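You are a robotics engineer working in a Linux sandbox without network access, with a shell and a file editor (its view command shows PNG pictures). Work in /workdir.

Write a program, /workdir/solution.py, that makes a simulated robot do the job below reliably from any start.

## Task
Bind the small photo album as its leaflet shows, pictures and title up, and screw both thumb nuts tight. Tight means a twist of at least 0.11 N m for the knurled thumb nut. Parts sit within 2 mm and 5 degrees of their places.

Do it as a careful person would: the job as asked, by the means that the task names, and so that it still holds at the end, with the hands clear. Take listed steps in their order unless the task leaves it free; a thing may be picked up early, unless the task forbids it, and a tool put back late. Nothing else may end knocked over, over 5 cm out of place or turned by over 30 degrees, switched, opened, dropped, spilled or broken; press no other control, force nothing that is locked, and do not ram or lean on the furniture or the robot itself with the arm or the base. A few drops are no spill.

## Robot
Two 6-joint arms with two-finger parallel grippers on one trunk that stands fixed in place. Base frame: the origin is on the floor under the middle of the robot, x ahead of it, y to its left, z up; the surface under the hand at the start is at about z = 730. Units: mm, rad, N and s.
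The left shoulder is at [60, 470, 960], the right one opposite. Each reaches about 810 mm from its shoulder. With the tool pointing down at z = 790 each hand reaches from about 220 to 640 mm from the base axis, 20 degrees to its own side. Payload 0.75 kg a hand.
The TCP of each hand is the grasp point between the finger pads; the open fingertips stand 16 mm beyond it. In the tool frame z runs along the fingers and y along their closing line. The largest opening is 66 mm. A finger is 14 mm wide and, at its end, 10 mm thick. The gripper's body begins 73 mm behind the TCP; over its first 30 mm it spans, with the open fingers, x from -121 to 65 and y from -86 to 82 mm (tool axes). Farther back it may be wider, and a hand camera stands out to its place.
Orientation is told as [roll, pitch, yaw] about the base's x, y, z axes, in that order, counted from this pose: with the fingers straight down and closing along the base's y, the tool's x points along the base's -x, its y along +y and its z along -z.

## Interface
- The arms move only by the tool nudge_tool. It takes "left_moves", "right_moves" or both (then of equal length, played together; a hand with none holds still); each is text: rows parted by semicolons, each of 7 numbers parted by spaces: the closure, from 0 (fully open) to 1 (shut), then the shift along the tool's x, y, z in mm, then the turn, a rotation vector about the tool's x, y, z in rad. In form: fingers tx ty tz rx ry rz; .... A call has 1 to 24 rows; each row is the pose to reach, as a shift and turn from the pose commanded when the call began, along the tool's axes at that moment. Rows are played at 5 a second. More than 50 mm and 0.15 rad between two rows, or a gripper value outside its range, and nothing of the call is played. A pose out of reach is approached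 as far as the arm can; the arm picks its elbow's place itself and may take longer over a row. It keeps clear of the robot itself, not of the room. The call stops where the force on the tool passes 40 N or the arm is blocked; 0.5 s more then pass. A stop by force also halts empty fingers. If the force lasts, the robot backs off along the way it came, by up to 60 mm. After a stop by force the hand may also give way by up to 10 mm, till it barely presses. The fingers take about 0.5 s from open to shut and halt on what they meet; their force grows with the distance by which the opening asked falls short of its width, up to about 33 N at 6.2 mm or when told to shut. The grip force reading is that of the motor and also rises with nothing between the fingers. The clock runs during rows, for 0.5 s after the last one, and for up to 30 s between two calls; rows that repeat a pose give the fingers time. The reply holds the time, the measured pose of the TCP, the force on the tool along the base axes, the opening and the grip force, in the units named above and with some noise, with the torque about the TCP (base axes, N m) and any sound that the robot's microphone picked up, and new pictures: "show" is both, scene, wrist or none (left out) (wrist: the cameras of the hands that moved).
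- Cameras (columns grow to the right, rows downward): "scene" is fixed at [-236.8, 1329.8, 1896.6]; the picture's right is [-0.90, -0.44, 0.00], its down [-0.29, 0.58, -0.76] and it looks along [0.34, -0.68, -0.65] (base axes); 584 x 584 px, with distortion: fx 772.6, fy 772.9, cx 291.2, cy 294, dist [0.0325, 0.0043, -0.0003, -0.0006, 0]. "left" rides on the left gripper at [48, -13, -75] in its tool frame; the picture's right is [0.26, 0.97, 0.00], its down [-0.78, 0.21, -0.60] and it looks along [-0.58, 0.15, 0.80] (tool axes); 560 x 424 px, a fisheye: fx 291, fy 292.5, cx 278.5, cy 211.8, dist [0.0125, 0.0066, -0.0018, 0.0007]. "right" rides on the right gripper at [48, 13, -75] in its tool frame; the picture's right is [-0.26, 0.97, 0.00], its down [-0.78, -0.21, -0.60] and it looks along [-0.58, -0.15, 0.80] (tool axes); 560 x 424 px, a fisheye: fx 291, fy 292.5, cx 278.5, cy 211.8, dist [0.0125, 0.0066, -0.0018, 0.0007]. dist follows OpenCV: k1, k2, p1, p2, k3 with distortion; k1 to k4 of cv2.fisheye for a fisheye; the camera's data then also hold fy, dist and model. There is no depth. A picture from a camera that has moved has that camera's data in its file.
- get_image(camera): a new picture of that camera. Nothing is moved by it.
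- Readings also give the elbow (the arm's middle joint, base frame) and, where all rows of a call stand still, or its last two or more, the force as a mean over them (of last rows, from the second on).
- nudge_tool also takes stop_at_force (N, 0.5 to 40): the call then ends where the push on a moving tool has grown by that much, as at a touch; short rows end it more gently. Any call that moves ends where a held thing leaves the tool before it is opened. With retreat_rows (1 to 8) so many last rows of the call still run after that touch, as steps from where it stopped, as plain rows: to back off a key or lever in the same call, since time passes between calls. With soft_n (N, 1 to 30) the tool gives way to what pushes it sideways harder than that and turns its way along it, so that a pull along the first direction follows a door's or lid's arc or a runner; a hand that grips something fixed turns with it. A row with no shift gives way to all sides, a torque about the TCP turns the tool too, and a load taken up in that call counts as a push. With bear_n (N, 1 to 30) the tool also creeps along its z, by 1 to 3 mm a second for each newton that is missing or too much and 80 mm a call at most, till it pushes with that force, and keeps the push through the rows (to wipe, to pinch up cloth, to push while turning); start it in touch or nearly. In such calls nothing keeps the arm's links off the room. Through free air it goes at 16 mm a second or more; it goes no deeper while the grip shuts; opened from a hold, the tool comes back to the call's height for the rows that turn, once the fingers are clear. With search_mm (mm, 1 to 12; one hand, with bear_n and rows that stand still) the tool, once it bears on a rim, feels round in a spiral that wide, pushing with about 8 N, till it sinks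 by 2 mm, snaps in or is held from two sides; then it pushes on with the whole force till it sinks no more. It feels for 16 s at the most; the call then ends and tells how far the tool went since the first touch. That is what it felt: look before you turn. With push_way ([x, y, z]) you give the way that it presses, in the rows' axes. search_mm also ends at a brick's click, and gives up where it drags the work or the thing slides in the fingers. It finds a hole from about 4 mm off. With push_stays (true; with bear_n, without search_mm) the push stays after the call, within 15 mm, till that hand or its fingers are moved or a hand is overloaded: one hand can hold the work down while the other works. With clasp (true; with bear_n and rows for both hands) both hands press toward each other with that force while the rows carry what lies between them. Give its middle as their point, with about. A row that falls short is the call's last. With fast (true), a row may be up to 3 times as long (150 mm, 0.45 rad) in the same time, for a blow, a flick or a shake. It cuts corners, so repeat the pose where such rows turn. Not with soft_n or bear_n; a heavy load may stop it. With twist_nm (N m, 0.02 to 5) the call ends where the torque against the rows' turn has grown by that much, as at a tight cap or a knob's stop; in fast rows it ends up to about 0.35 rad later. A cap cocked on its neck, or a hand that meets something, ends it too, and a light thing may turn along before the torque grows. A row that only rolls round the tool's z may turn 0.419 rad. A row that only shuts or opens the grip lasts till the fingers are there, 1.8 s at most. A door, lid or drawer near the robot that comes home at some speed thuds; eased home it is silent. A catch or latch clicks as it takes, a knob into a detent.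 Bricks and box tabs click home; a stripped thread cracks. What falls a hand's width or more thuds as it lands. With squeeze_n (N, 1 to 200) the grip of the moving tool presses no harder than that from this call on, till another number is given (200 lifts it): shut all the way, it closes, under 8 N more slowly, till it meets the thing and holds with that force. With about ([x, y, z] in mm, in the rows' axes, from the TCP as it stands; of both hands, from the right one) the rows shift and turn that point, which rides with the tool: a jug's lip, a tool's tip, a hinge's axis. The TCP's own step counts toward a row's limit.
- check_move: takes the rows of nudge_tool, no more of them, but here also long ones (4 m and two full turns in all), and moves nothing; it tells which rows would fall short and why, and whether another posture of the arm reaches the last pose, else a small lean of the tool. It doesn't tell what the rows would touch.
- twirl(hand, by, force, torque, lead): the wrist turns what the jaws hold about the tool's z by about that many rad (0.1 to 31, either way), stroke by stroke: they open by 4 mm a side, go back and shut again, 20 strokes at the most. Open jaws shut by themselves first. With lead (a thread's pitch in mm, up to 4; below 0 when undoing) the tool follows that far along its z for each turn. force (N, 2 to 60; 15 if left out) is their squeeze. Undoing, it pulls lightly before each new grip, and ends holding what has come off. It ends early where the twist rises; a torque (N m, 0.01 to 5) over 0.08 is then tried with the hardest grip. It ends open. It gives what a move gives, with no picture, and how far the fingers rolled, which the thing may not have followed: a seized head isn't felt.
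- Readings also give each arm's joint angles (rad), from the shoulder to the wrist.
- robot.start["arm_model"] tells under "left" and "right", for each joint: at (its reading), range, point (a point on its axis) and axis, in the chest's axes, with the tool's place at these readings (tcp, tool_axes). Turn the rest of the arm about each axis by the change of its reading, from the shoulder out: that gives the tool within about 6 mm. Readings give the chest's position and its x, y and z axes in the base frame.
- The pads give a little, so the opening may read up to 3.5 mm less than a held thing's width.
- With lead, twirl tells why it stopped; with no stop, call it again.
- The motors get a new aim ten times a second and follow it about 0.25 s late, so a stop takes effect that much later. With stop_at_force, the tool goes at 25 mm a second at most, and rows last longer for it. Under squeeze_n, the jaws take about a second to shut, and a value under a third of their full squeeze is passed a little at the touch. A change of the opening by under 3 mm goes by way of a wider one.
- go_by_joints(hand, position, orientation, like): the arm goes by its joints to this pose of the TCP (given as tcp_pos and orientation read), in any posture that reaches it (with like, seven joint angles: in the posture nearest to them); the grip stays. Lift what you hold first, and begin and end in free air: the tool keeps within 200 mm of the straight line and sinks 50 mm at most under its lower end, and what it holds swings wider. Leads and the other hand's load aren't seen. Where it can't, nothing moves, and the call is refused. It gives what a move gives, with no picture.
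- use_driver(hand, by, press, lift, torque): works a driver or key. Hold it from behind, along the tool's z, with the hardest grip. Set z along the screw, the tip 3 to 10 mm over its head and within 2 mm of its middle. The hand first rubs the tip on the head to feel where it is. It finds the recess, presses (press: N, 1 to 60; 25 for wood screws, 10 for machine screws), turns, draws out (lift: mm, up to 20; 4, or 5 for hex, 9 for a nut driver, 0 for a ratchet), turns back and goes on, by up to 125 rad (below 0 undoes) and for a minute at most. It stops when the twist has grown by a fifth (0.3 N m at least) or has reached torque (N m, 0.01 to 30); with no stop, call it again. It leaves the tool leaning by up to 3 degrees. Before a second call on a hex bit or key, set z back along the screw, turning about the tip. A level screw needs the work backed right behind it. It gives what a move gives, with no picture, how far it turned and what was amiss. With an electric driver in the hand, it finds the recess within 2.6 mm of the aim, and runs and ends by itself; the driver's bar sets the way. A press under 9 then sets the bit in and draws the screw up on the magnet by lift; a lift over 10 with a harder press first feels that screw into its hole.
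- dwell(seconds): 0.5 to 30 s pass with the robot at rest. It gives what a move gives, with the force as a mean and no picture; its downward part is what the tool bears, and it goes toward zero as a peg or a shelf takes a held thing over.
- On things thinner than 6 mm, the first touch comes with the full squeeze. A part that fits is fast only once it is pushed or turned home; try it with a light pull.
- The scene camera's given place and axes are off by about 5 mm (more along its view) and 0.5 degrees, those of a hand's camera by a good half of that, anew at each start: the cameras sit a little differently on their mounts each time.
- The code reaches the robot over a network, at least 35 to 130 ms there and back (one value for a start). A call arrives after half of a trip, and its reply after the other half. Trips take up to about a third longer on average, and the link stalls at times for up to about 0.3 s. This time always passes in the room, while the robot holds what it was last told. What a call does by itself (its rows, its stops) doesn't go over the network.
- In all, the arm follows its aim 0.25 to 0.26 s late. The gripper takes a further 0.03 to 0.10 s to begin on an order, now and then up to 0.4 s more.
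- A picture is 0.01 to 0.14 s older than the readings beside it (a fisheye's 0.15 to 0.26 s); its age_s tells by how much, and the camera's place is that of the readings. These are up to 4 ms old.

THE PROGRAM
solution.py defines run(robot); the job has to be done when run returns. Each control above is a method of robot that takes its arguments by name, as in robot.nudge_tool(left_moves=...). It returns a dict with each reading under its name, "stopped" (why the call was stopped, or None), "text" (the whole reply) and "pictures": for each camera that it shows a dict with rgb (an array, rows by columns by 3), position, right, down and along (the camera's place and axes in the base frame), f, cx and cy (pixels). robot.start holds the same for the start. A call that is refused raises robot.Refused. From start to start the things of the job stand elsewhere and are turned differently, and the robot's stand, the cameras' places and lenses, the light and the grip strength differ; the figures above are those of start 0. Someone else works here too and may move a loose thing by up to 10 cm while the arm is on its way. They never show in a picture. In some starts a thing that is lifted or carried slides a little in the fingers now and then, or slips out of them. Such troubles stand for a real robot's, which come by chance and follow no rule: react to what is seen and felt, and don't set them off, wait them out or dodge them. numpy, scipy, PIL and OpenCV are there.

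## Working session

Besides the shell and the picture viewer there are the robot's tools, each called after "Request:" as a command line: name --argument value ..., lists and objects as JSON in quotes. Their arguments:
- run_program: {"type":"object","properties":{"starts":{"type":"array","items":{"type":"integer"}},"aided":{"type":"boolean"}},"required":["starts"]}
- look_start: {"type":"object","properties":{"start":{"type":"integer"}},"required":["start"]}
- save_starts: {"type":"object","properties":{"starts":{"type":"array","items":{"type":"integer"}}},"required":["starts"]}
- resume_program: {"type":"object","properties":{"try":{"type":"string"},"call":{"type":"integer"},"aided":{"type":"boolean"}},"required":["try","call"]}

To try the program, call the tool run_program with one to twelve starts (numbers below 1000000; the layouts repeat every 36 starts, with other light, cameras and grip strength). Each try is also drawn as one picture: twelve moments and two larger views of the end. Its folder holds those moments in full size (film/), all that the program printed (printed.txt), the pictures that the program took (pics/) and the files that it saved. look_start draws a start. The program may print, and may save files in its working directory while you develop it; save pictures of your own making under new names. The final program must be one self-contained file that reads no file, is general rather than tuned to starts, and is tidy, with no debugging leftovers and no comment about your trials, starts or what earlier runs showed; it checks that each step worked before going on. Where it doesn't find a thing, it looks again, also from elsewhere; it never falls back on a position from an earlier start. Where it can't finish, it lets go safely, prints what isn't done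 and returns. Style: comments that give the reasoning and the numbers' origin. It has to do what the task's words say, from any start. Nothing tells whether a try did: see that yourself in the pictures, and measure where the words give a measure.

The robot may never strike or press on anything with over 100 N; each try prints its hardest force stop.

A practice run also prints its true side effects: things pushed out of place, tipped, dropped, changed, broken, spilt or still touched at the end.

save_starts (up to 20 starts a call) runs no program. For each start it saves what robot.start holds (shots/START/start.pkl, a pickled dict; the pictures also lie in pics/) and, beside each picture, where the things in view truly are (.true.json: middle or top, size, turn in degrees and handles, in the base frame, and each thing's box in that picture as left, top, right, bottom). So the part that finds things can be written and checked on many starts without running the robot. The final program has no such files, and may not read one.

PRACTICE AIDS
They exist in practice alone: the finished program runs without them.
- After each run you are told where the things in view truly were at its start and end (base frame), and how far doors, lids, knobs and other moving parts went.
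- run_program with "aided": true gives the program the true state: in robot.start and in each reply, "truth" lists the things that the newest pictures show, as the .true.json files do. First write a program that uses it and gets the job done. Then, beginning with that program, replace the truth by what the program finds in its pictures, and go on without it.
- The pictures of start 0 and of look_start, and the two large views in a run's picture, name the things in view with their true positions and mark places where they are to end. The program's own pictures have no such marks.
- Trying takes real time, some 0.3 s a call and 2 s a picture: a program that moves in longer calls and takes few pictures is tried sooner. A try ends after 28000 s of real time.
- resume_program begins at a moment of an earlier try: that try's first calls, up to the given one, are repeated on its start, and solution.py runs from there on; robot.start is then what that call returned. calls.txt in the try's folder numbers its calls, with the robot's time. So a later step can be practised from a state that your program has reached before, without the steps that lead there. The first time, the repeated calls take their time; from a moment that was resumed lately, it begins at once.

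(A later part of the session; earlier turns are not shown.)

```bash
cd /workdir; cat src/i_planning.py
```

```text
# ------------------------------------------------------------------------------------ planning
# A hold is a part's pose in the tool's axes. Choices are weighed by costs without a unit.

GRIP_DEPTH = 2.5            # how far the fingertips reach below a leaf where there is room
NUT_DEPTH = 5.5             # and beyond the middle of a nut's head
TILTS = np.radians(np.arange(-30, 51, 5))       # beyond these the gripper's body meets the table
REGRASP_COST = 4.0          # of laying a part down somewhere better and taking it again
STAND_FRONT, STAND_TOP = 184.0, 847.0           # the robot's own stand, with a margin
# The hand's outermost points: the ends of the fingers' rail, the camera, the bracket opposite
# to it and the fingers' backs.
HAND = np.array([(x, side * y, z) for side in (-1, 1) for x, y, z in (
    (10, 86, -73), (-10, 86, -73), (65, 15, -73), (65, 15, -100), (-110, 20, -88),
    (-125, 20, -125), (-24, 30, -38), (10, 45, -55), (-10, 45, -55))], float)


def opening_for(shape):
    """Five millimetres to spare on each side, as far as the gripper opens."""
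    return min(FULL_OPENING, shape.width + 10)


def spots_of(places, points):
    """The same points carried by each of several poses."""
    turned = np.asarray(points, float) @ places[..., :3, :3].swapaxes(-1, -2)
    return turned + places[..., None, :3, 3]


def tilt_of(tools):
    return np.arctan2(-tools[..., 2, 0], -tools[..., 2, 2])


def reach_costs(arm, tools):
    """An arm's cost for each pose; it is endless where the hand would meet the robot's stand."""
    points = spots_of(tools, HAND)
    meets = ((points[..., 0] < STAND_FRONT) & (points[..., 2] < STAND_TOP)).any(-1)
    return np.where(meets, np.inf, arm.kinematics.stretch(tools))


class Relief:
    """The heights of all that the hand must keep clear of, with 2 mm to spare all round."""

    CELL = 1.5
    CORNER, SIZE = np.array([0.0, -600.0]), np.array([600, 900])
    BODY = patch(180, 164, -73, 26, middle=(-28, 0))        # the gripper's, from its description

    def __init__(self, scene, without, floor=TABLE):
        points = scene.surface(without)
        points = points[np.argsort(points[:, 2])]
        heights = np.full(self.SIZE, floor, np.float32)
        heights[self.cells(points)] = points[:, 2]
        self.heights, self.wide, self.broad = (cv2.dilate(heights, np.ones((cells, cells)))
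                                               for cells in (3, 9, 17))

    def cells(self, points):
        index = np.clip(np.int32((points[..., :2] - self.CORNER) / self.CELL), 0, self.SIZE - 1)
        return index[..., 0], index[..., 1]

    def under(self, points):
        return self.heights[self.cells(points)]

    def lift(self, tools, shape=None, wide=False):
        """How far the tool must rise from each pose to grip or free a part there, or stay shut.

        With `wide` the fingers keep 6 mm away from things.
        """
        held, inner = (shape.width / 2, opening_for(shape) / 2) if shape else (0, 0)
        finger = [(x, y, FINGERTIP) for x in (-7, 0, 7)
                  for y in (held, inner, inner + 5, inner + 9.5)]
        finger += [(x, inner + y, FINGERTIP - rise) for rise in (12, 40)
                   for x in (-7 - 0.35 * rise, 0, 8 + 0.2 * rise) for y in (0, 9.5 + 0.5 * rise)]
        fingers = spots_of(tools, np.vstack([finger, np.multiply(finger, (1, -1, 1))]))
        body = spots_of(tools, self.BODY)
        below = (self.wide if wide else self.heights)[self.cells(fingers)]
        return np.maximum((below - fingers[..., 2]).max(1, initial=0),
                          (self.broad[self.cells(body)] - body[..., 2]).max(1) + 3)


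# Across a leaf, with the camera toward either end, at any offset from the middle and any tilt.
LEAF_GRASPS = np.array([flip @ tool_pose(offset, 0, 0, 0, tilt) @ pose((0, 0, -FINGERTIP))
                        for flip in (np.eye(4), HALF_TURN) for offset in range(-75, 76, 10)
                        for tilt in TILTS])


def rolled(place, angle, height=0.0):
    """A leaf's pose, turned about a line along it."""
    return place @ pose((0, 0, height), (angle, 0, 0)) @ pose((0, 0, -height))


def grip_frame(part):
    """A part's pose as the hand takes it. A spacer is too narrow to tell its roll."""
    if part.shape is not SPACER_STRIP:
        return part.pose
    return rolled(part.pose, -np.arctan2(*part.pose[2, 1:3]), SPACER / 2)


def leaf_grasps(part, relief):
    """Poses of the tool at a leaf or spacer, what each lacks of the full depth, and its cost."""
    shape, place = part.shape, grip_frame(part)
    # The hand leans sideways as the leaf does, or 3 degrees less so that its lower finger gets
    # deeper. Gripped more askew, a leaf turns onto its edge in the jaws.
    eases = (0, -0.05 * np.sign(place[2, 1])) if abs(place[2, 1]) > 0.05 else (0,)
    frames = np.repeat([rolled(place, ease) for ease in eases], len(LEAF_GRASPS), axis=0)
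    tools = frames @ np.tile(LEAF_GRASPS, (len(eases), 1, 1))
    corners = [(x, side * shape.width / 2, FINGERTIP) for side in (-1, 1) for x in (-7, 7)]
    higher_tip = spots_of(inverse(place) @ tools, corners)[..., 2].reshape(-1, 2, 2).min(2).max(1)
    tools[:, :3, 3] -= frames[:, :3, 2] * (higher_tip + GRIP_DEPTH)[:, None]
    lift = relief.lift(tools, shape)
    tools[:, :3, 3] += frames[:, :3, 2] * lift[:, None]
    # Under 1.5 mm of bite a grasp grows doubtful; on a page the photos' edge may still catch.
    lacking = np.maximum(0, lift - GRIP_DEPTH - (shape.thickness - 1.5))
    return tools, lift, (0.15 * lift + (0.4 if shape.is_page else 2.0) * lacking ** 1.5
                         + 0.12 * np.minimum(relief.lift(tools, shape, wide=True), 5))


def nut_grasps(part, relief):
    """Poses of the tool at a nut's head. The jaws close across the axis of one that leans."""
    axis, asides = part.pose[:3, 2], np.array([-3.5, 0, 3.5])
    yaws = np.arange(24) * np.pi / 12
    if lean_of(part.pose) > 0.3:
        yaws = np.arctan2(axis[1], axis[0]) + np.array([0, np.pi])
    tools = np.array([tool_pose(*carry(part.pose, (0, 0, NUT_HEAD)), yaw, tilt)
                      @ pose((aside, 0, NUT_DEPTH - FINGERTIP))
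                      for yaw in yaws for tilt in TILTS for aside in asides])
    lift = relief.lift(tools, NUT)
    tools[:, 2, 3] += lift
    # Laid down at the utmost tilt, the nut should stand nearly upright.
    tilts = tilt_of(inverse(part.pose) @ tools)
    return tools, lift, ((lift / 2.5) ** 2 + abs(np.resize(asides, len(tools))) / 3
                         + abs(tilts - np.clip(tilts, TILTS[0], TILTS[-1])) / 0.05)


def seating_costs(arm, shape, grasps, seats, relief, leeway=1.0):
    """What it costs to bring a part to each seat (rows) with each grasp (in the part's axes).

    Also returns how far above its seat it must be let go, which is little for a leaf: one that
    falls down the posts tends to wedge. A spacer is let go over the photos beside it.
    """
    tools = (np.array(seats)[:, None] @ grasps).reshape(-1, 4, 4)
    lift = relief.lift(tools, shape)
    tilt = tilt_of(tools)
    limit = {SPACER_STRIP: 3.0, NUT: -3.5}.get(shape, 0.0) + 4 * leeway
    possible = ((lift < limit) & (abs(tools[:, 2, 1]) < 0.09 * leeway)
                & (abs(tilt - 0.1) < 0.45 + 0.1 * leeway))
    costs = np.where(possible, reach_costs(arm, tools) + (tilt / 0.38) ** 2, np.inf)
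    return costs.reshape(len(seats), -1), lift.reshape(len(seats), -1)


def offset_of(grasps):
    """How far from a leaf's middle the fingertips are, toward the camera's end."""
    return spots_of(grasps, [(0, 0, FINGERTIP)])[..., 0, 0] * -np.sign(grasps[..., 1, 1])


def offset_costs(shape, grasps):
    """Best is an offset of 20 mm: then the camera sees both holes of a held leaf."""
    leeway = {SPACER_STRIP: 30, NUT: np.inf}.get(shape, 45)
    return ((offset_of(grasps) - 20) / leeway) ** 2


def failure_costs(tools, failures):
    """Poses near one at which the hand has failed are shunned."""
    apart = [np.linalg.norm((tools - failure)[:, :3, 1:] * (60, 20, 1), axis=(1, 2))
             for failure in failures]
    return sum(3 * np.exp(-(distance / 20) ** 2) for distance in apart)


def reaches_from_above(arm, tool):
    return arm.reaches(tool, backed(tool, 100))


class Grasp:
    """The cheapest way to take a part: straight to its seat or, failing that, to lay it down.

    A hand that is `poised` over the part stays there unless another grasp is clearly better.
    """

    def __init__(self, scene, arms, part, seats, failures, poised=None):
        self.part, self.wanted, self.cost = part, bool(seats) and not part.may_be_rolled, np.inf
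        shape, relief = part.shape, Relief(scene, part)
        tools, lifts, costs = (nut_grasps if shape is NUT else leaf_grasps)(part, relief)
        costs = costs + failure_costs(tools, failures)
        grasps = inverse(grip_frame(part)) @ tools
        awkward = offset_costs(shape, grasps) + (tilt_of(tools) / 0.9) ** 2
        if shape.is_blank:      # it is to tip over, so it is taken by its end and from beyond it
            awkward = np.minimum(((offset_of(grasps) - 65) / 15) ** 2
                                 + ((tilt_of(tools) - 0.8) / 0.2) ** 2, 2 * REGRASP_COST + awkward)
        options = []
        for arm in arms:
            taking = costs + reach_costs(arm, tools)
            if poised:
                apart = np.linalg.norm((tools - poised.tool)[:, :3] * (40, 40, 40, 1), axis=(1, 2))
                taking += np.where(arm is poised.arm, np.minimum(apart / 40, 0.8), 0.8)
            ways = [(None, REGRASP_COST * bool(seats) + awkward / 2)]
            if self.wanted:
                ways += zip(seats, seating_costs(arm, shape, grasps, seats, relief)[0] + awkward)
            options += [(taking[i] + cost[i], arm, seat, i) for seat, cost in ways
                        for i in np.flatnonzero(taking + cost < 60)]
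        reaches = functools.cache(lambda arm, i: reaches_from_above(arm, tools[i]))
        for total, arm, seat, i in sorted(options, key=lambda option: option[0])[:600]:
            if reaches(arm, i) and (seat is None or reaches_from_above(arm, seat @ grasps[i])):
                self.cost, self.arm, self.tool, self.lift = total, arm, tools[i], lifts[i]
                self.direct = seat is not None  # dbg
                break

    def stations(self, scene):
        """Where the hand looks at the part from, on its way down."""
        height = max(40, Relief(scene, None).lift(self.tool[None], FRONT_COVER)[0] + 15)
        return backed(self.tool, height + 55), backed(self.tool, height)


class Pull:
    """The cheapest way to draw a leaf from where the hand can't straddle it.

    That is close to the robot's stand or far out. The shut fingers reach in at a slant, hook
    behind the leaf near one end and go by `way`, toward the middle of the table.
    """

    def __init__(self, scene, arms, part, failures):
        # Heights are off by a millimetre or two, but the table is never above what lies on it.
        self.part, self.cost, relief = part, np.inf, Relief(scene, part, min(TABLE, part.pose[2, 3]))
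        across, lengths = unit(np.cross(part.pose[:3, 0], (0, 0, 1))), np.arange(0, 81, 5.0)
        # A page is pulled more unwillingly than a spacer, since it may plough under others.
        effort = (2 if part.shape is SPACER_STRIP else 3) * REGRASP_COST
        # A roll about the fingers gets the last joint away from the end of its range.
        for roll, side, offset, swerve, tilt in itertools.product(
                (0, -0.3, 0.3), (-1, 1), (-75, -60, -45, 45, 60, 75), (-0.4, 0, 0.4), (0.55, 0.7)):
            back, front = carry(part.pose, [(offset, way * part.shape.width / 2, 0)
                                            for way in (side, -side)])
            way = turn((0, 0, swerve)) @ across * side
            hook = back - across * side * (6 + 10 * abs(swerve)) - (0, 0, GRIP_DEPTH)
            tool = (tool_pose(*hook, np.arctan2(way[1], way[0]), tilt) @ pose(rotation=(0, 0, roll))
                    @ pose((-7, 0, -FINGERTIP)))
            lifts = relief.lift(np.array([pose(way * length) @ tool for length in lengths]))
            ahead = relief.under(front + (lengths + 3)[:, None] * way)
            count = np.cumprod((lifts < GRIP_DEPTH + 2 + 5 * abs(roll))
                               & (ahead < front[2] + 4)).sum()
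            if count < 5 or not scene.ground.table[scene.ground.cells(hook)]:
                continue
            tool, way = raised(tool, lifts[:count].max()), way * lengths[count - 1]
            for arm in arms:
                middle = (380, scene.jig[1, 3] + 0.3 * arm.kinematics.shoulder[1])
                before, after = (np.linalg.norm(spot[:2] - middle) for spot in (back, back + way))
                cost = (effort + after / 200 + (after - before) / 25
                        + abs(swerve) + tilt + 2 * abs(roll)
                        + (reach_costs(arm, tool[None]) + failure_costs(tool[None], failures))[0])
                if (after < before - 10 and cost < self.cost
                        and arm.reaches(tool, pose(way) @ tool, tool @ pose((0, 0, -150)))):
                    self.cost, self.arm, self.tool, self.way = cost, arm, tool, way

    def stations(self, scene):
        """The fingers go in along their own length, which passes under the edge of the stand."""
        return self.tool @ pose((0, 0, -150)), self.tool @ pose((0, 0, -95))


def plan_seating(scene, arm, part, hold, seats=None):
    """The seat for a held part and the height over it at which to let go; None if none suits."""
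    seats, grasp = seats or scene.seats(part.shape), inverse(hold)
    costs, lifts = seating_costs(arm, part.shape, grasp[None], seats, Relief(scene, part), 1.8)
    return next(((seats[i], lifts[i, 0]) for i in np.argsort(costs[:, 0])
                 if costs[i, 0] < np.inf and reaches_from_above(arm, seats[i] @ grasp)), None)


def resting_places(scene, shape, relief):
    """Level poses in which a part can lie, on free table or across a rest, and their costs."""
    ground = scene.ground
    free = (ground.free > 0.5) & (relief.under(ground.SPOTS) == TABLE)
    room = cv2.distanceTransform(cv2.medianBlur(np.uint8(free), 3), cv2.DIST_L2, 3) * ground.CELL
    spots = ground.SPOTS[::4, ::4][room[::4, ::4] > shape.width / 2 + 12] + (0, 0, TABLE)
    places = np.tile([flat_pose(0, 0, 0, yaw) for yaw in np.arange(24) * np.pi / 12],
                     (len(spots), 1, 1))
    places[:, :3, 3] = np.repeat(spots, 24, axis=0)
    outline = patch(shape.length, shape.width, step=12)
    spare = room[ground.cells(spots_of(places, outline))].min(1, initial=99)
    places, costs = places[spare > 7], 18 / np.minimum(spare[spare > 7], 30)
    # Rails give the fingers room to reach below a leaf. Laid over one rail only, it tips by some
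    # degrees until its other end is on the table.
    across = [(rest @ flat_pose(x, y, RAIL_HEIGHT, np.radians(side * 90 + skew)), abs(y) / 70)
              for rest, length in scene.rests for side in (-1, 1) for skew in (-30, -15, 0, 15, 30)
              for y in (-100, -80, -12, 0, 12, 80, 100) for x in np.arange(-length, length, 8)
              if abs(x) + 60 * abs(np.tan(np.radians(skew))) + shape.width / 4 + 15 < length / 2]
    if across and shape is not NUT:
        across, tipping = map(np.array, zip(*across))
        around = spots_of(across, patch(shape.length + 10, shape.width + 10, step=8))
        clear = (np.isin(relief.under(around) - TABLE, (0, REST_BOARD, RAIL_HEIGHT)).all(1)
                 & (ground.table[ground.cells(around)].mean(1) > 0.9))
        places, costs = np.vstack([places, across[clear]]), np.r_[costs, tipping[clear]]
    return places, costs + np.linalg.norm(places[:, :2, 3] - scene.jig[:2, 3], axis=1) / 300


def plan_parking(scene, arms, arm, part, grasp):
    """Where to lay a held part down so that it can be taken to its seat from there.

    `grasp` is the tool's pose in the part's axes. Returns the part's pose as it is let go.
    """
    shape, relief = part.shape, Relief(scene, part)
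    places, costs = resting_places(scene, shape, relief)
    costs += reach_costs(arm, places @ grasp)
    order = np.argsort(costs)[:min(4000, np.isfinite(costs).sum())]
    places, costs = places[order], costs[order]
    # The next grasps that would do, reckoned with the fingertips as low as the part's underside.
    nexts = np.array([flip @ tool_pose(offset * (shape is not NUT), 0, 7 * abs(np.sin(tilt)), 0, tilt)
                      @ pose((0, 0, -FINGERTIP)) for flip in (np.eye(4), HALF_TURN)
                      for offset in (20, 40) for tilt in TILTS[2:-2:2]])
    onward = np.full(len(places), 2 * REGRASP_COST)
    for other in arms:
        seating = seating_costs(other, shape, nexts, scene.seats(shape), relief)[0].min(0)
        onward = np.minimum(onward, (reach_costs(other, places[:, None] @ nexts) + seating
                                     + offset_costs(shape, nexts)).min(1, initial=np.inf))
    lifts = relief.lift(places @ grasp, shape)
    for i in np.argsort(costs + onward + lifts / 8)[:400]:
        place = raised(places[i], lifts[i])
        if reaches_from_above(arm, place @ grasp):
            return place
    return None


def plan_turning(scene, arm, part, grasp):
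    """Where a held leaf can stand on its far end, 20 degrees past upright, and tip over.

    It falls between the open fingers and, if it is held by its end and from beyond it, past the
    hand. Returns the tool's pose and the spot where the leaf will lie, or None.
    """
    if offset_of(grasp) < 40 or tilt_of(grasp) < 0.45:
        return None
    places, costs = resting_places(scene, part.shape, Relief(scene, part))
    costs[places[:, 2, 3] > TABLE] = np.inf
    end = (LENGTH / 2, 0, 0)
    tools = (places @ pose(end, (0, -np.radians(110), 0)) @ pose(end)
             @ (HALF_TURN if grasp[1, 1] > 0 else np.eye(4)) @ grasp)
    costs = 3 * costs + reach_costs(arm, tools)     # room counts most, since the leaf may skid
    for i in np.argsort(costs)[:min(1000, np.isfinite(costs).sum())]:
        # With the forearm rolled by over 2 rad, the hand would swing wide on its way there.
        if arm.reaches(tools[i], raised(tools[i], 120)) and abs(arm.joints_for(tools[i])[3]) < 2:
            return tools[i], places[i, :3, 3]
    return None


def choose(scene, arms, failures, poised=None):
    """The next move: the part whose turn it is or else what lies on it or over its seat."""
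    shape, options = scene.next_shape, []
    in_the_way = [part for part in scene.parts if scene.is_over_seat(part)]
    for part in scene.of(shape) or scene.of(BLANKS.get(shape)):
        first, moves = (in_the_way + [part])[0], 0
        while moves < 3 and (upper := [other for other in scene.parts if other.lies_on(first)]):
            first, moves = upper[0], moves + 1
        due = first.shape is shape and all(other is first for other in in_the_way)
        plan = Grasp(scene, arms, first, scene.seats(shape) * due, failures, poised)
        if plan.cost > 2 * REGRASP_COST and first.shape is not NUT:
            plan = min(plan, Pull(scene, arms, first, failures), key=lambda plan: plan.cost)
        # A part with few edges found may be half hidden, or not there at all.
        doubtful = part.support < 60 and shape is not NUT
        options.append((plan.cost + 10 * moves + 2 * doubtful, plan))
    cost, plan = min(options, key=lambda option: option[0], default=(np.inf, None))
    return plan if cost < np.inf else None
```

```bash
cd /workdir; cat src/g_arm.py src/d_shapes.py
```

```text
# ------------------------------------------------------------------------------------ the arms

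TRAVEL_HEIGHT = 875.0       # of the TCP: what it holds clears the robot's stand and the posts
# While a joint turns backward or forward, its aim leads it by about this much (rad), against its
# friction and the arm's weight; the shoulder's lead also grows with its load. These are first
# values, and each arm learns its own as it moves.
LEADS = np.array([[-2.5, -16, -12.5, -2, -3, -2], [2.5, 4, 2, 2, 3, 3]]) / 1000
LEADS_PER_LOAD = np.array([[0, -12, 0, 0, 0, 0], [0, -3, 0, 0, 0, 0]]) / 1000
LEAST_STEPS = np.array([1, 2, 3, 1, 1, 1]) / 1000       # a joint sticks or overshoots below these


class Setback(Exception):
    """A step didn't work out as planned; the job looks afresh and tries again."""


class Stopped(Setback):
    """The robot ended a move by itself; where it then aims is no longer known."""


def tool_pose(x, y, z, yaw, tilt=0.0):
    """Fingers down, the camera toward the yaw; a tilt lowers the camera's side."""
    return flat_pose(x, y, z, yaw + np.pi) @ pose(rotation=FINGERS_DOWN @ turn((0, -tilt, 0)))


def backed(tool, distance):
    """The tool drawn back upward, but in the plane between its fingers if it leans sideways."""
    return pose(unit((0, 0, 1) - tool[2, 1] * tool[:3, 1]) * distance) @ tool


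class Arm:
    """Moves one hand to true poses, allowing for the arm's errors, its sag and its friction."""

    def __init__(self, robot, side):
        self.robot, self.side = robot, side
        self.kinematics = Kinematics(robot.start, side)
        self.read(robot.start)
        self.aim, self.learnt, self.lessons = self.joints, LEADS.copy(), np.zeros((2, 6))
        self.closure, self.cast = 0.0, None

    def read(self, reply):
        # The tool's pose is read more finely than the joints are, so they are taken from it.
        rotation = Rotation.from_euler("xyz", reply[self.side + "_orientation"]).as_matrix()
        reading = pose(reply[self.side + "_tcp_pos"], rotation @ FINGERS_DOWN)
        joints = np.array(reply[self.side + "_joint angles"])[JOINTS]
        finer = self.kinematics.joints_for_reading(reading, joints)
        self.joints = joints if finer is None else finer
        self.opening = reply[self.side + "_gripper_width"]

    @property
    def tool(self):
        return self.kinematics.true_pose(self.joints)

    def leads(self, joints):
        return self.learnt + LEADS_PER_LOAD * self.kinematics.loads(joints)[0]

    @property
    def neutral(self):
        """The aims at which the joints press on nothing and their friction alone holds them."""
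        return self.joints + self.leads(self.joints).mean(0)

    def reaches(self, *places):
        return all(self.kinematics.joints_for(place) is not None for place in places)

    def joints_for(self, place):
        joints = self.kinematics.joints_for(place)
        if joints is None:
            raise Setback(f"the {self.side} hand can't reach {place[:3, 3].round()}")
        return joints

    def play(self, aims, **options):
        """Commands one row for each of the joints' aims. Rows count from the last command."""
        while len(aims):
            start = self.kinematics.read_pose(self.aim)
            steps = (step_between(start, self.kinematics.read_pose(aim)) for aim in aims[:24])
            steps = list(itertools.takewhile(lambda step: np.linalg.norm(step[3:]) < 3, steps))
            rows = ";".join(" ".join(f"{number:.5f}" for number in (self.closure, *step))
                            for step in steps)
            reply = self.robot.nudge_tool(**{self.side + "_moves": rows}, **options)
            self.aim, aims = aims[len(steps) - 1], aims[len(steps):]
            self.read(reply)
            record(self, 'play', reply)  # dbg
            if reply["stopped"] or "out of reach" in reply["text"]:
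                self.aim = self.neutral
                raise Stopped(f"the {self.side} hand was {reply['stopped'] or 'out of reach'}")
        return reply

    def take_aim(self):
        """Commands the arm to stay where it stands, so that its last command is known again."""
        self.aim = self.neutral
        reading = self.kinematics.read_pose(self.aim)
        orientation = Rotation.from_matrix(reading[:3, :3] @ FINGERS_DOWN).as_euler("xyz")
        self.read(self.robot.go_by_joints(
            hand=self.side, position=reading[:3, 3].tolist(), orientation=orientation.tolist(),
            like=np.insert(self.joints, 2, 0).tolist()))

    def follow(self, path, free=True):
        """Takes the joints along a path. Their aims first take up the friction, then lead them.

        `free` tells that the hand will touch nothing, so that the move shows the leads.
        """
        before, wanted = self.joints, path[-1] - self.joints
        way, lead = ((wanted > 0).astype(int), range(6)), self.aim - before
        usual = self.leads(path[-1])[way]
        # A joint that is still stuck under the usual lead needs more for a small step.
        stuck = free & ((lead - usual) * wanted > 0) & (abs(wanted) < 0.008)
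        needed = np.where(abs(wanted) < LEAST_STEPS, self.aim - path[-1],
                          np.where(stuck, lead, usual))
        self.play([joints + lead + (needed - lead) * min(1.0, (row + 1) / 2)
                   for row, joints in enumerate([before, *path])])
        # Joints stick and slip, so one move tells little: the leads are a running mean.
        moved = free & ((self.joints - before) * np.sign(wanted) > 0.008)
        self.lessons[way] += moved
        self.learnt[way] += (moved * np.clip(self.aim - self.joints - usual, -0.008, 0.008)
                             / np.minimum(self.lessons[way] + 2, 12))

    def relax(self):
        self.play([self.neutral] * 2)

    def trim(self, place, points, tolerance):
        """Brings points that ride with the tool over the spots where a pose would put them.

        The big joints stick and slip by more than a millimetre, so the wrist alone takes out a
        small miss. Returns how far the worst point still is off.
        """
        for left in range(6, -1, -1):
            tool, jacobian = self.kinematics.jacobian(self.joints)
            misses = (carry(place, points) - carry(self.tool, points))[:, :2]
            worst = np.linalg.norm(misses, axis=1).max()
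            if worst < tolerance or not left:
                say('      trim', 6 - left, 'worst %.2f' % worst)  # dbg
                return worst
            if worst > 4:
                self.glide(place, 3)
                continue
            slopes = np.vstack([(jacobian[:3, 3:].T + np.cross(jacobian[3:, 3:].T, lever)).T[:2]
                                for lever in np.asarray(points) @ tool[:3, :3].T])
            step = np.linalg.solve(slopes.T @ slopes + 400 * np.eye(3), slopes.T @ misses.ravel())
            self.follow([self.joints + np.r_[0, 0, 0, step] * share for share in self.eased(3)])

    @staticmethod
    def eased(rows):
        """Shares of a way that set off and arrive gently, at most 1.6 / rows apart."""
        rows = max(3, int(np.ceil(rows)))
        return (1 - np.cos(np.arange(1, rows + 1) * np.pi / rows)) / 2

    def glide(self, place, pace=20.0, free=True):
        """Goes straight to a pose nearby, at about `pace` mm a row.

        It goes slower where the joints turn by over 4 mrad a millimetre, or the arm would swing.
        """
        start = self.tool
        step = step_between(start, place)

        def path(shares):
            last = self.joints
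            for share in shares:
                last = self.kinematics.joints_for_reading(stepped(start, step * share), last)
                if last is None:
                    raise Setback(f"the {self.side} hand can't reach {place[:3, 3].round()}")
                yield last - self.kinematics.slack(last, self.kinematics.errors)

        turns = abs(list(path((0.5, 1)))[1] - self.joints)
        length = max(np.linalg.norm(step[:3]), turns[:3].max() / 0.004)
        rows = max(length / pace, np.linalg.norm(step[3:]) / 0.07)
        self.follow(list(path(self.eased(rows))), free)

    def sink(self, depth, pace):
        """Goes down from where the hand stands, so that a trim is kept, until it may touch."""
        self.glide(backed(self.tool, -depth), pace, free=False)

    def press(self, depth):
        """Lowers the shoulder alone, which drags nothing sideways; returns how far the hand sank.

        A hand that is held up presses with about a newton for each millimetre that it is short.
        """
        height, lever = self.tool[2, 3], self.kinematics.jacobian(self.joints)[1][2, 1]
        step = np.eye(6)[1] * -depth / lever
        self.follow([self.joints + step * share for share in self.eased(3)], free=False)
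        return height - self.tool[2, 3]

    def touch_down(self, steps):
        """Presses down in steps of 5 mm until the hand is held up; returns whether it was."""
        return any(self.press(5) < 1.0 for _ in range(steps))

    def roll(self, angle, pace=0.4, **options):
        """Turns the last joint alone, to an angle that counts anticlockwise from its middle."""
        goal = np.r_[self.aim[:5], angle * self.kinematics.unscrews]
        rows = int(abs(goal[5] - self.aim[5]) / pace) + 1
        return self.play([*np.linspace(self.aim, goal, rows + 1)[1:], goal], **options)

    def swing(self, goal):
        """Turns all joints evenly, which keeps a hand that points down at about its height."""
        way = [self.kinematics.read_pose(joints) for joints in np.linspace(self.joints, goal, 9)]
        steps = np.array([step_between(*pair) for pair in itertools.pairwise(way)])
        rows = 8 * np.linalg.norm(steps.reshape(-1, 2, 3) / [[27], [0.082]], axis=2).max()
        self.follow([self.joints + (goal - self.joints) * share for share in self.eased(rows)])

    def rise(self):
        """Goes up, and forward too if the fingers have reached under the edge of the stand."""
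        x, _, z = self.tool[:3, 3]
        if z < TRAVEL_HEIGHT - 10:
            self.glide(pose((max(0.0, 230 - x), 0, TRAVEL_HEIGHT - z)) @ self.tool)

    def travel(self, place):
        """Goes to a pose by way of the travelling height."""
        ways = [raised(place, max(0.0, TRAVEL_HEIGHT - less - place[2, 3])) for less in (0, 20, 40)]
        above = next((way for way in ways if self.reaches(way)), ways[0])
        goal = self.joints_for(above)
        self.rise()
        self.swing(goal)
        if above[2, 3] > place[2, 3]:
            self.glide(place)

    def park(self):
        """Draws the hand back to its own side, clear of the work and of the other arm."""
        side = np.sign(self.kinematics.shoulder[1])
        self.travel(tool_pose(330, side * 500, 980, np.pi))

    def grip(self, opening, **options):
        self.closure = np.clip(1 - opening / FULL_OPENING, 0, 1)
        self.play([self.aim] * 3, **options)

    def look(self):
        """A picture, taken after the arm has had time to come to rest."""
        picture = self.play([self.aim] * 2, show="wrist")["pictures"][self.side]
        view = View(self.kinematics, picture, self.joints, self.opening)
        if self.cast is not None:
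            view.balance(self.cast)
        record(self, 'look', view)  # dbg
        return view
# ------------------------------------------------------------------------------ the parts' shapes

# A part's origin is the middle of its underside. For the leaves x runs along the length, and +y
# is the side of the holes. The sizes were measured on the parts.
TABLE, JIG_TOP = 730.0, 744.0
LENGTH, LEAF_WIDTH, SPACER_WIDTH = 170.0, 58.0, 15.0
HOLE_X, HOLE_Y, HOLE_RADIUS = 60.0, 21.5, 3.0
PAGE_BOARD, PAGE_PHOTOS, SPACER, COVER = 2.0, 5.0, 3.0, 4.0     # heights
POST_TOP = 36.0                                                 # over the back cover's underside
NUT_WIDTH, NUT_HEIGHT, NUT_HEAD = 17.0, 13.0, 8.5               # the head's middle is that high
NUT_RIMS = ((7.6, 13.0), (8.5, 12.1), (8.5, 4.5), (5.5, 0.0))   # radius and height
NUT_SINKS = 3.5                                                 # over a post's tip, to the thread

# What an edge looks like: a step where the part's colour ends, the start of a white border, a
# thin bright line, or the mere end of a colour.
OUTLINE, WHITE, LINE, HUE = range(4)


def rectangle(x0, x1, y0, y1, z, look, wall=0.0, step=4.0, inward=False):
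    """Edge points as rows of place (3), outward direction (2), look and the wall's height."""
    rows = []
    for start, end, outward in (((x0, y0), (x1, y0), (0, -1)), ((x0, y1), (x1, y1), (0, 1)),
                                ((x0, y0), (x0, y1), (-1, 0)), ((x1, y0), (x1, y1), (1, 0))):
        length = np.hypot(*np.subtract(end, start))
        count = max(5, int(length / step))
        for share in np.linspace(2.5 / length, 1 - 2.5 / length, count):
            spot = np.add(start, np.subtract(end, start) * share)
            rows.append([*spot, z, *np.multiply(outward, -1 if inward else 1), look, wall])
    return rows


def ring(count):
    """Level directions, evenly spaced."""
    angles = np.arange(count) * 2 * np.pi / count
    return np.column_stack([np.cos(angles), np.sin(angles), np.zeros(count)])


def holes(y, thickness):
    return [[x + HOLE_RADIUS * c, y + HOLE_RADIUS * s, thickness, -c, -s, OUTLINE, thickness]
            for x in (-HOLE_X, HOLE_X) for c, s, _ in ring(10)]


def patch(length, width, z=0.0, step=4.0, middle=(0, 0)):
    """Points that cover a level rectangle."""
    spans = [at + np.linspace(-size / 2, size / 2, int(size / step) + 2)
             for at, size in zip(middle, (length, width))]
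    return grid(*spans, z).reshape(-1, 3)


class Shape:
    """What is known of a kind of flat part: its size, its colour and the edges that show."""

    def __init__(self, name, colour, width, thickness, edges, hole_y=HOLE_Y, length=LENGTH):
        self.name, self.colour, self.hole_y = name, colour, hole_y
        self.length, self.width, self.thickness = length, width, thickness
        self.is_page, self.is_blank = name.endswith("page"), name.endswith("face down")
        self.height = PAGE_PHOTOS if self.is_page else thickness
        edges = np.array(edges, float)
        self.points, self.looks, self.walls = edges[:, :3], edges[:, 5], edges[:, 6]
        self.outward = np.column_stack([edges[:, 3:5], np.zeros(len(edges))])
        self.holes = np.array([(x, hole_y, 0) for x in (-HOLE_X, HOLE_X)])
        # Points that are sure to show the part's own colour.
        self.core = patch(length - 10, 2, thickness, middle=(0, 0.9 * hole_y))

    def edges_from(self, eye):
        """The edge points for an eye, their outward and lengthwise directions, and which show."""
        points = self.points.copy()
        sight = eye - points
        facing = (sight * self.outward).sum(1) / np.maximum(sight[:, 2], 1)
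        # A wall that faces the camera ends at its foot. On a page it is much darker than the top,
        # which makes two close edges, and the raised photos hide the far edges beside them.
        points[:, 2] -= self.walls * ((facing > 0) == (sight[:, 2] > 0))
        usable = (sight[:, 2] > 10) | (self is SPACER_STRIP)    # a spacer's two sides are alike
        if self.is_page:
            hidden = (facing < -0.6) & (points[:, 1] < 10)
            usable &= (self.looks != OUTLINE) | ((facing < 0.15) & ~hidden)
        return points, self.outward, np.cross((0, 0, 1), self.outward), usable

    def top(self, step=4.0, margin=0.0):
        """Points that cover the part's upper side, or reach over it by a margin."""
        points = patch(self.length + 2 * margin, self.width + 2 * margin, self.thickness, step)
        points[(points[:, 1] < 8.5) & self.is_page, 2] = PAGE_PHOTOS
        return points


class Nut(Shape):
    """A thumb nut is round and may lie any way up, so its edges are those of its silhouette."""

    RIMS = np.vstack([ring(48) * radius + (0, 0, height) for radius, height in NUT_RIMS])

    def __init__(self):
        super().__init__("thumb nut", "brass", NUT_WIDTH, NUT_HEIGHT,
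                         [[0, 0, 0, 0, 0, HUE, 0]] * 32, 0.0, NUT_WIDTH)
        self.holes, self.core = np.zeros((1, 3)), ring(6) * 3 + (0, 0, NUT_HEAD)

    def edges_from(self, eye):
        sight = unit(np.array([0, 0, NUT_HEAD]) - eye)
        outward = ring(len(self.looks)) @ np.linalg.svd(sight[None])[2][::-1]
        rays = self.RIMS - eye
        points = self.RIMS[np.argmax(rays @ outward.T / (rays @ sight)[:, None], 0)]
        return points, outward, np.cross(sight, outward), np.ones(len(points), bool)

    def top(self, step=4.0, margin=0.0):
        layers = np.vstack([patch(*[NUT_WIDTH + 2 * margin] * 2, z, step)
                            for z in np.linspace(4, NUT_HEIGHT, int(9 / step) + 2)])
        return layers[np.hypot(*layers[:, :2].T) <= NUT_WIDTH / 2 + margin]


def board_outline(width, thickness):
    return rectangle(-LENGTH / 2, LENGTH / 2, -width / 2, width / 2, thickness, OUTLINE, thickness)


def page_shape(colour):
    photos = [row for x in (-54, 0, 54) for row in
              rectangle(x - 25.5, x + 25.5, -25.4, 7.6, PAGE_PHOTOS, WHITE, step=6, inward=True)]
    return Shape(colour + " page", colour, LEAF_WIDTH, PAGE_BOARD,
                 board_outline(LEAF_WIDTH, PAGE_BOARD) + photos + holes(HOLE_Y, PAGE_BOARD))


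PAGES = [page_shape(colour) for colour in ("blue", "orange", "yellow", "green")]
BACK_COVER = Shape("back cover", "brown", LEAF_WIDTH, COVER, board_outline(LEAF_WIDTH, COVER))
FRONT_COVER = Shape("front cover", "brown", LEAF_WIDTH, COVER,
                    board_outline(LEAF_WIDTH, COVER) + holes(HOLE_Y, COVER)
                    + rectangle(-54, 54, -20.7, 2.0, COVER, LINE))
SPACER_STRIP = Shape("spacer", "grey", SPACER_WIDTH, SPACER,
                     board_outline(SPACER_WIDTH, SPACER) + holes(0, SPACER), hole_y=0.0)
NUT = Nut()
# A leaf that has slipped from the fingers may land face down, and then shows a plain board.
BLANKS = {leaf: Shape(leaf.name + " face down", leaf.colour, LEAF_WIDTH, leaf.thickness,
                      board_outline(LEAF_WIDTH, leaf.thickness) + holes(HOLE_Y, leaf.thickness))
          for leaf in [*PAGES, FRONT_COVER]}

# The leaflet's order, from the back cover up.
LEAVES = [shape for page in PAGES for shape in (page, SPACER_STRIP)] + [FRONT_COVER]

# The wooden fixtures, as level patches: length, width, height above the table and middle.
REST_WIDTH, REST_LENGTHS, REST_BOARD, RAIL_HEIGHT = 92.0, (430.0, 156.0), 6.0, 16.0
JIG = [(210, 92, 14, (0, 0))] + [piece for a in (-1, 1) for piece in (
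    (35, 10, 19, (a * 62.5, 34.5)), (35, 10, 19, (a * 62.5, -34.5)),    # blocks beside the cover
    (10, 40, 19, (a * 90, 0)), (24, 26, 16, (a * 117, 0)),              # end block and bracket
    (5, 5, JIG_TOP - TABLE + POST_TOP, (a * HOLE_X, HOLE_Y)))]


def rest_patches(length):
    """A rest is a board with a rail along each side."""
    rails = [(length, 12, RAIL_HEIGHT, (0, y)) for y in (-40, 40)]
    return [(length, REST_WIDTH, REST_BOARD, (0, 0))] + rails
```

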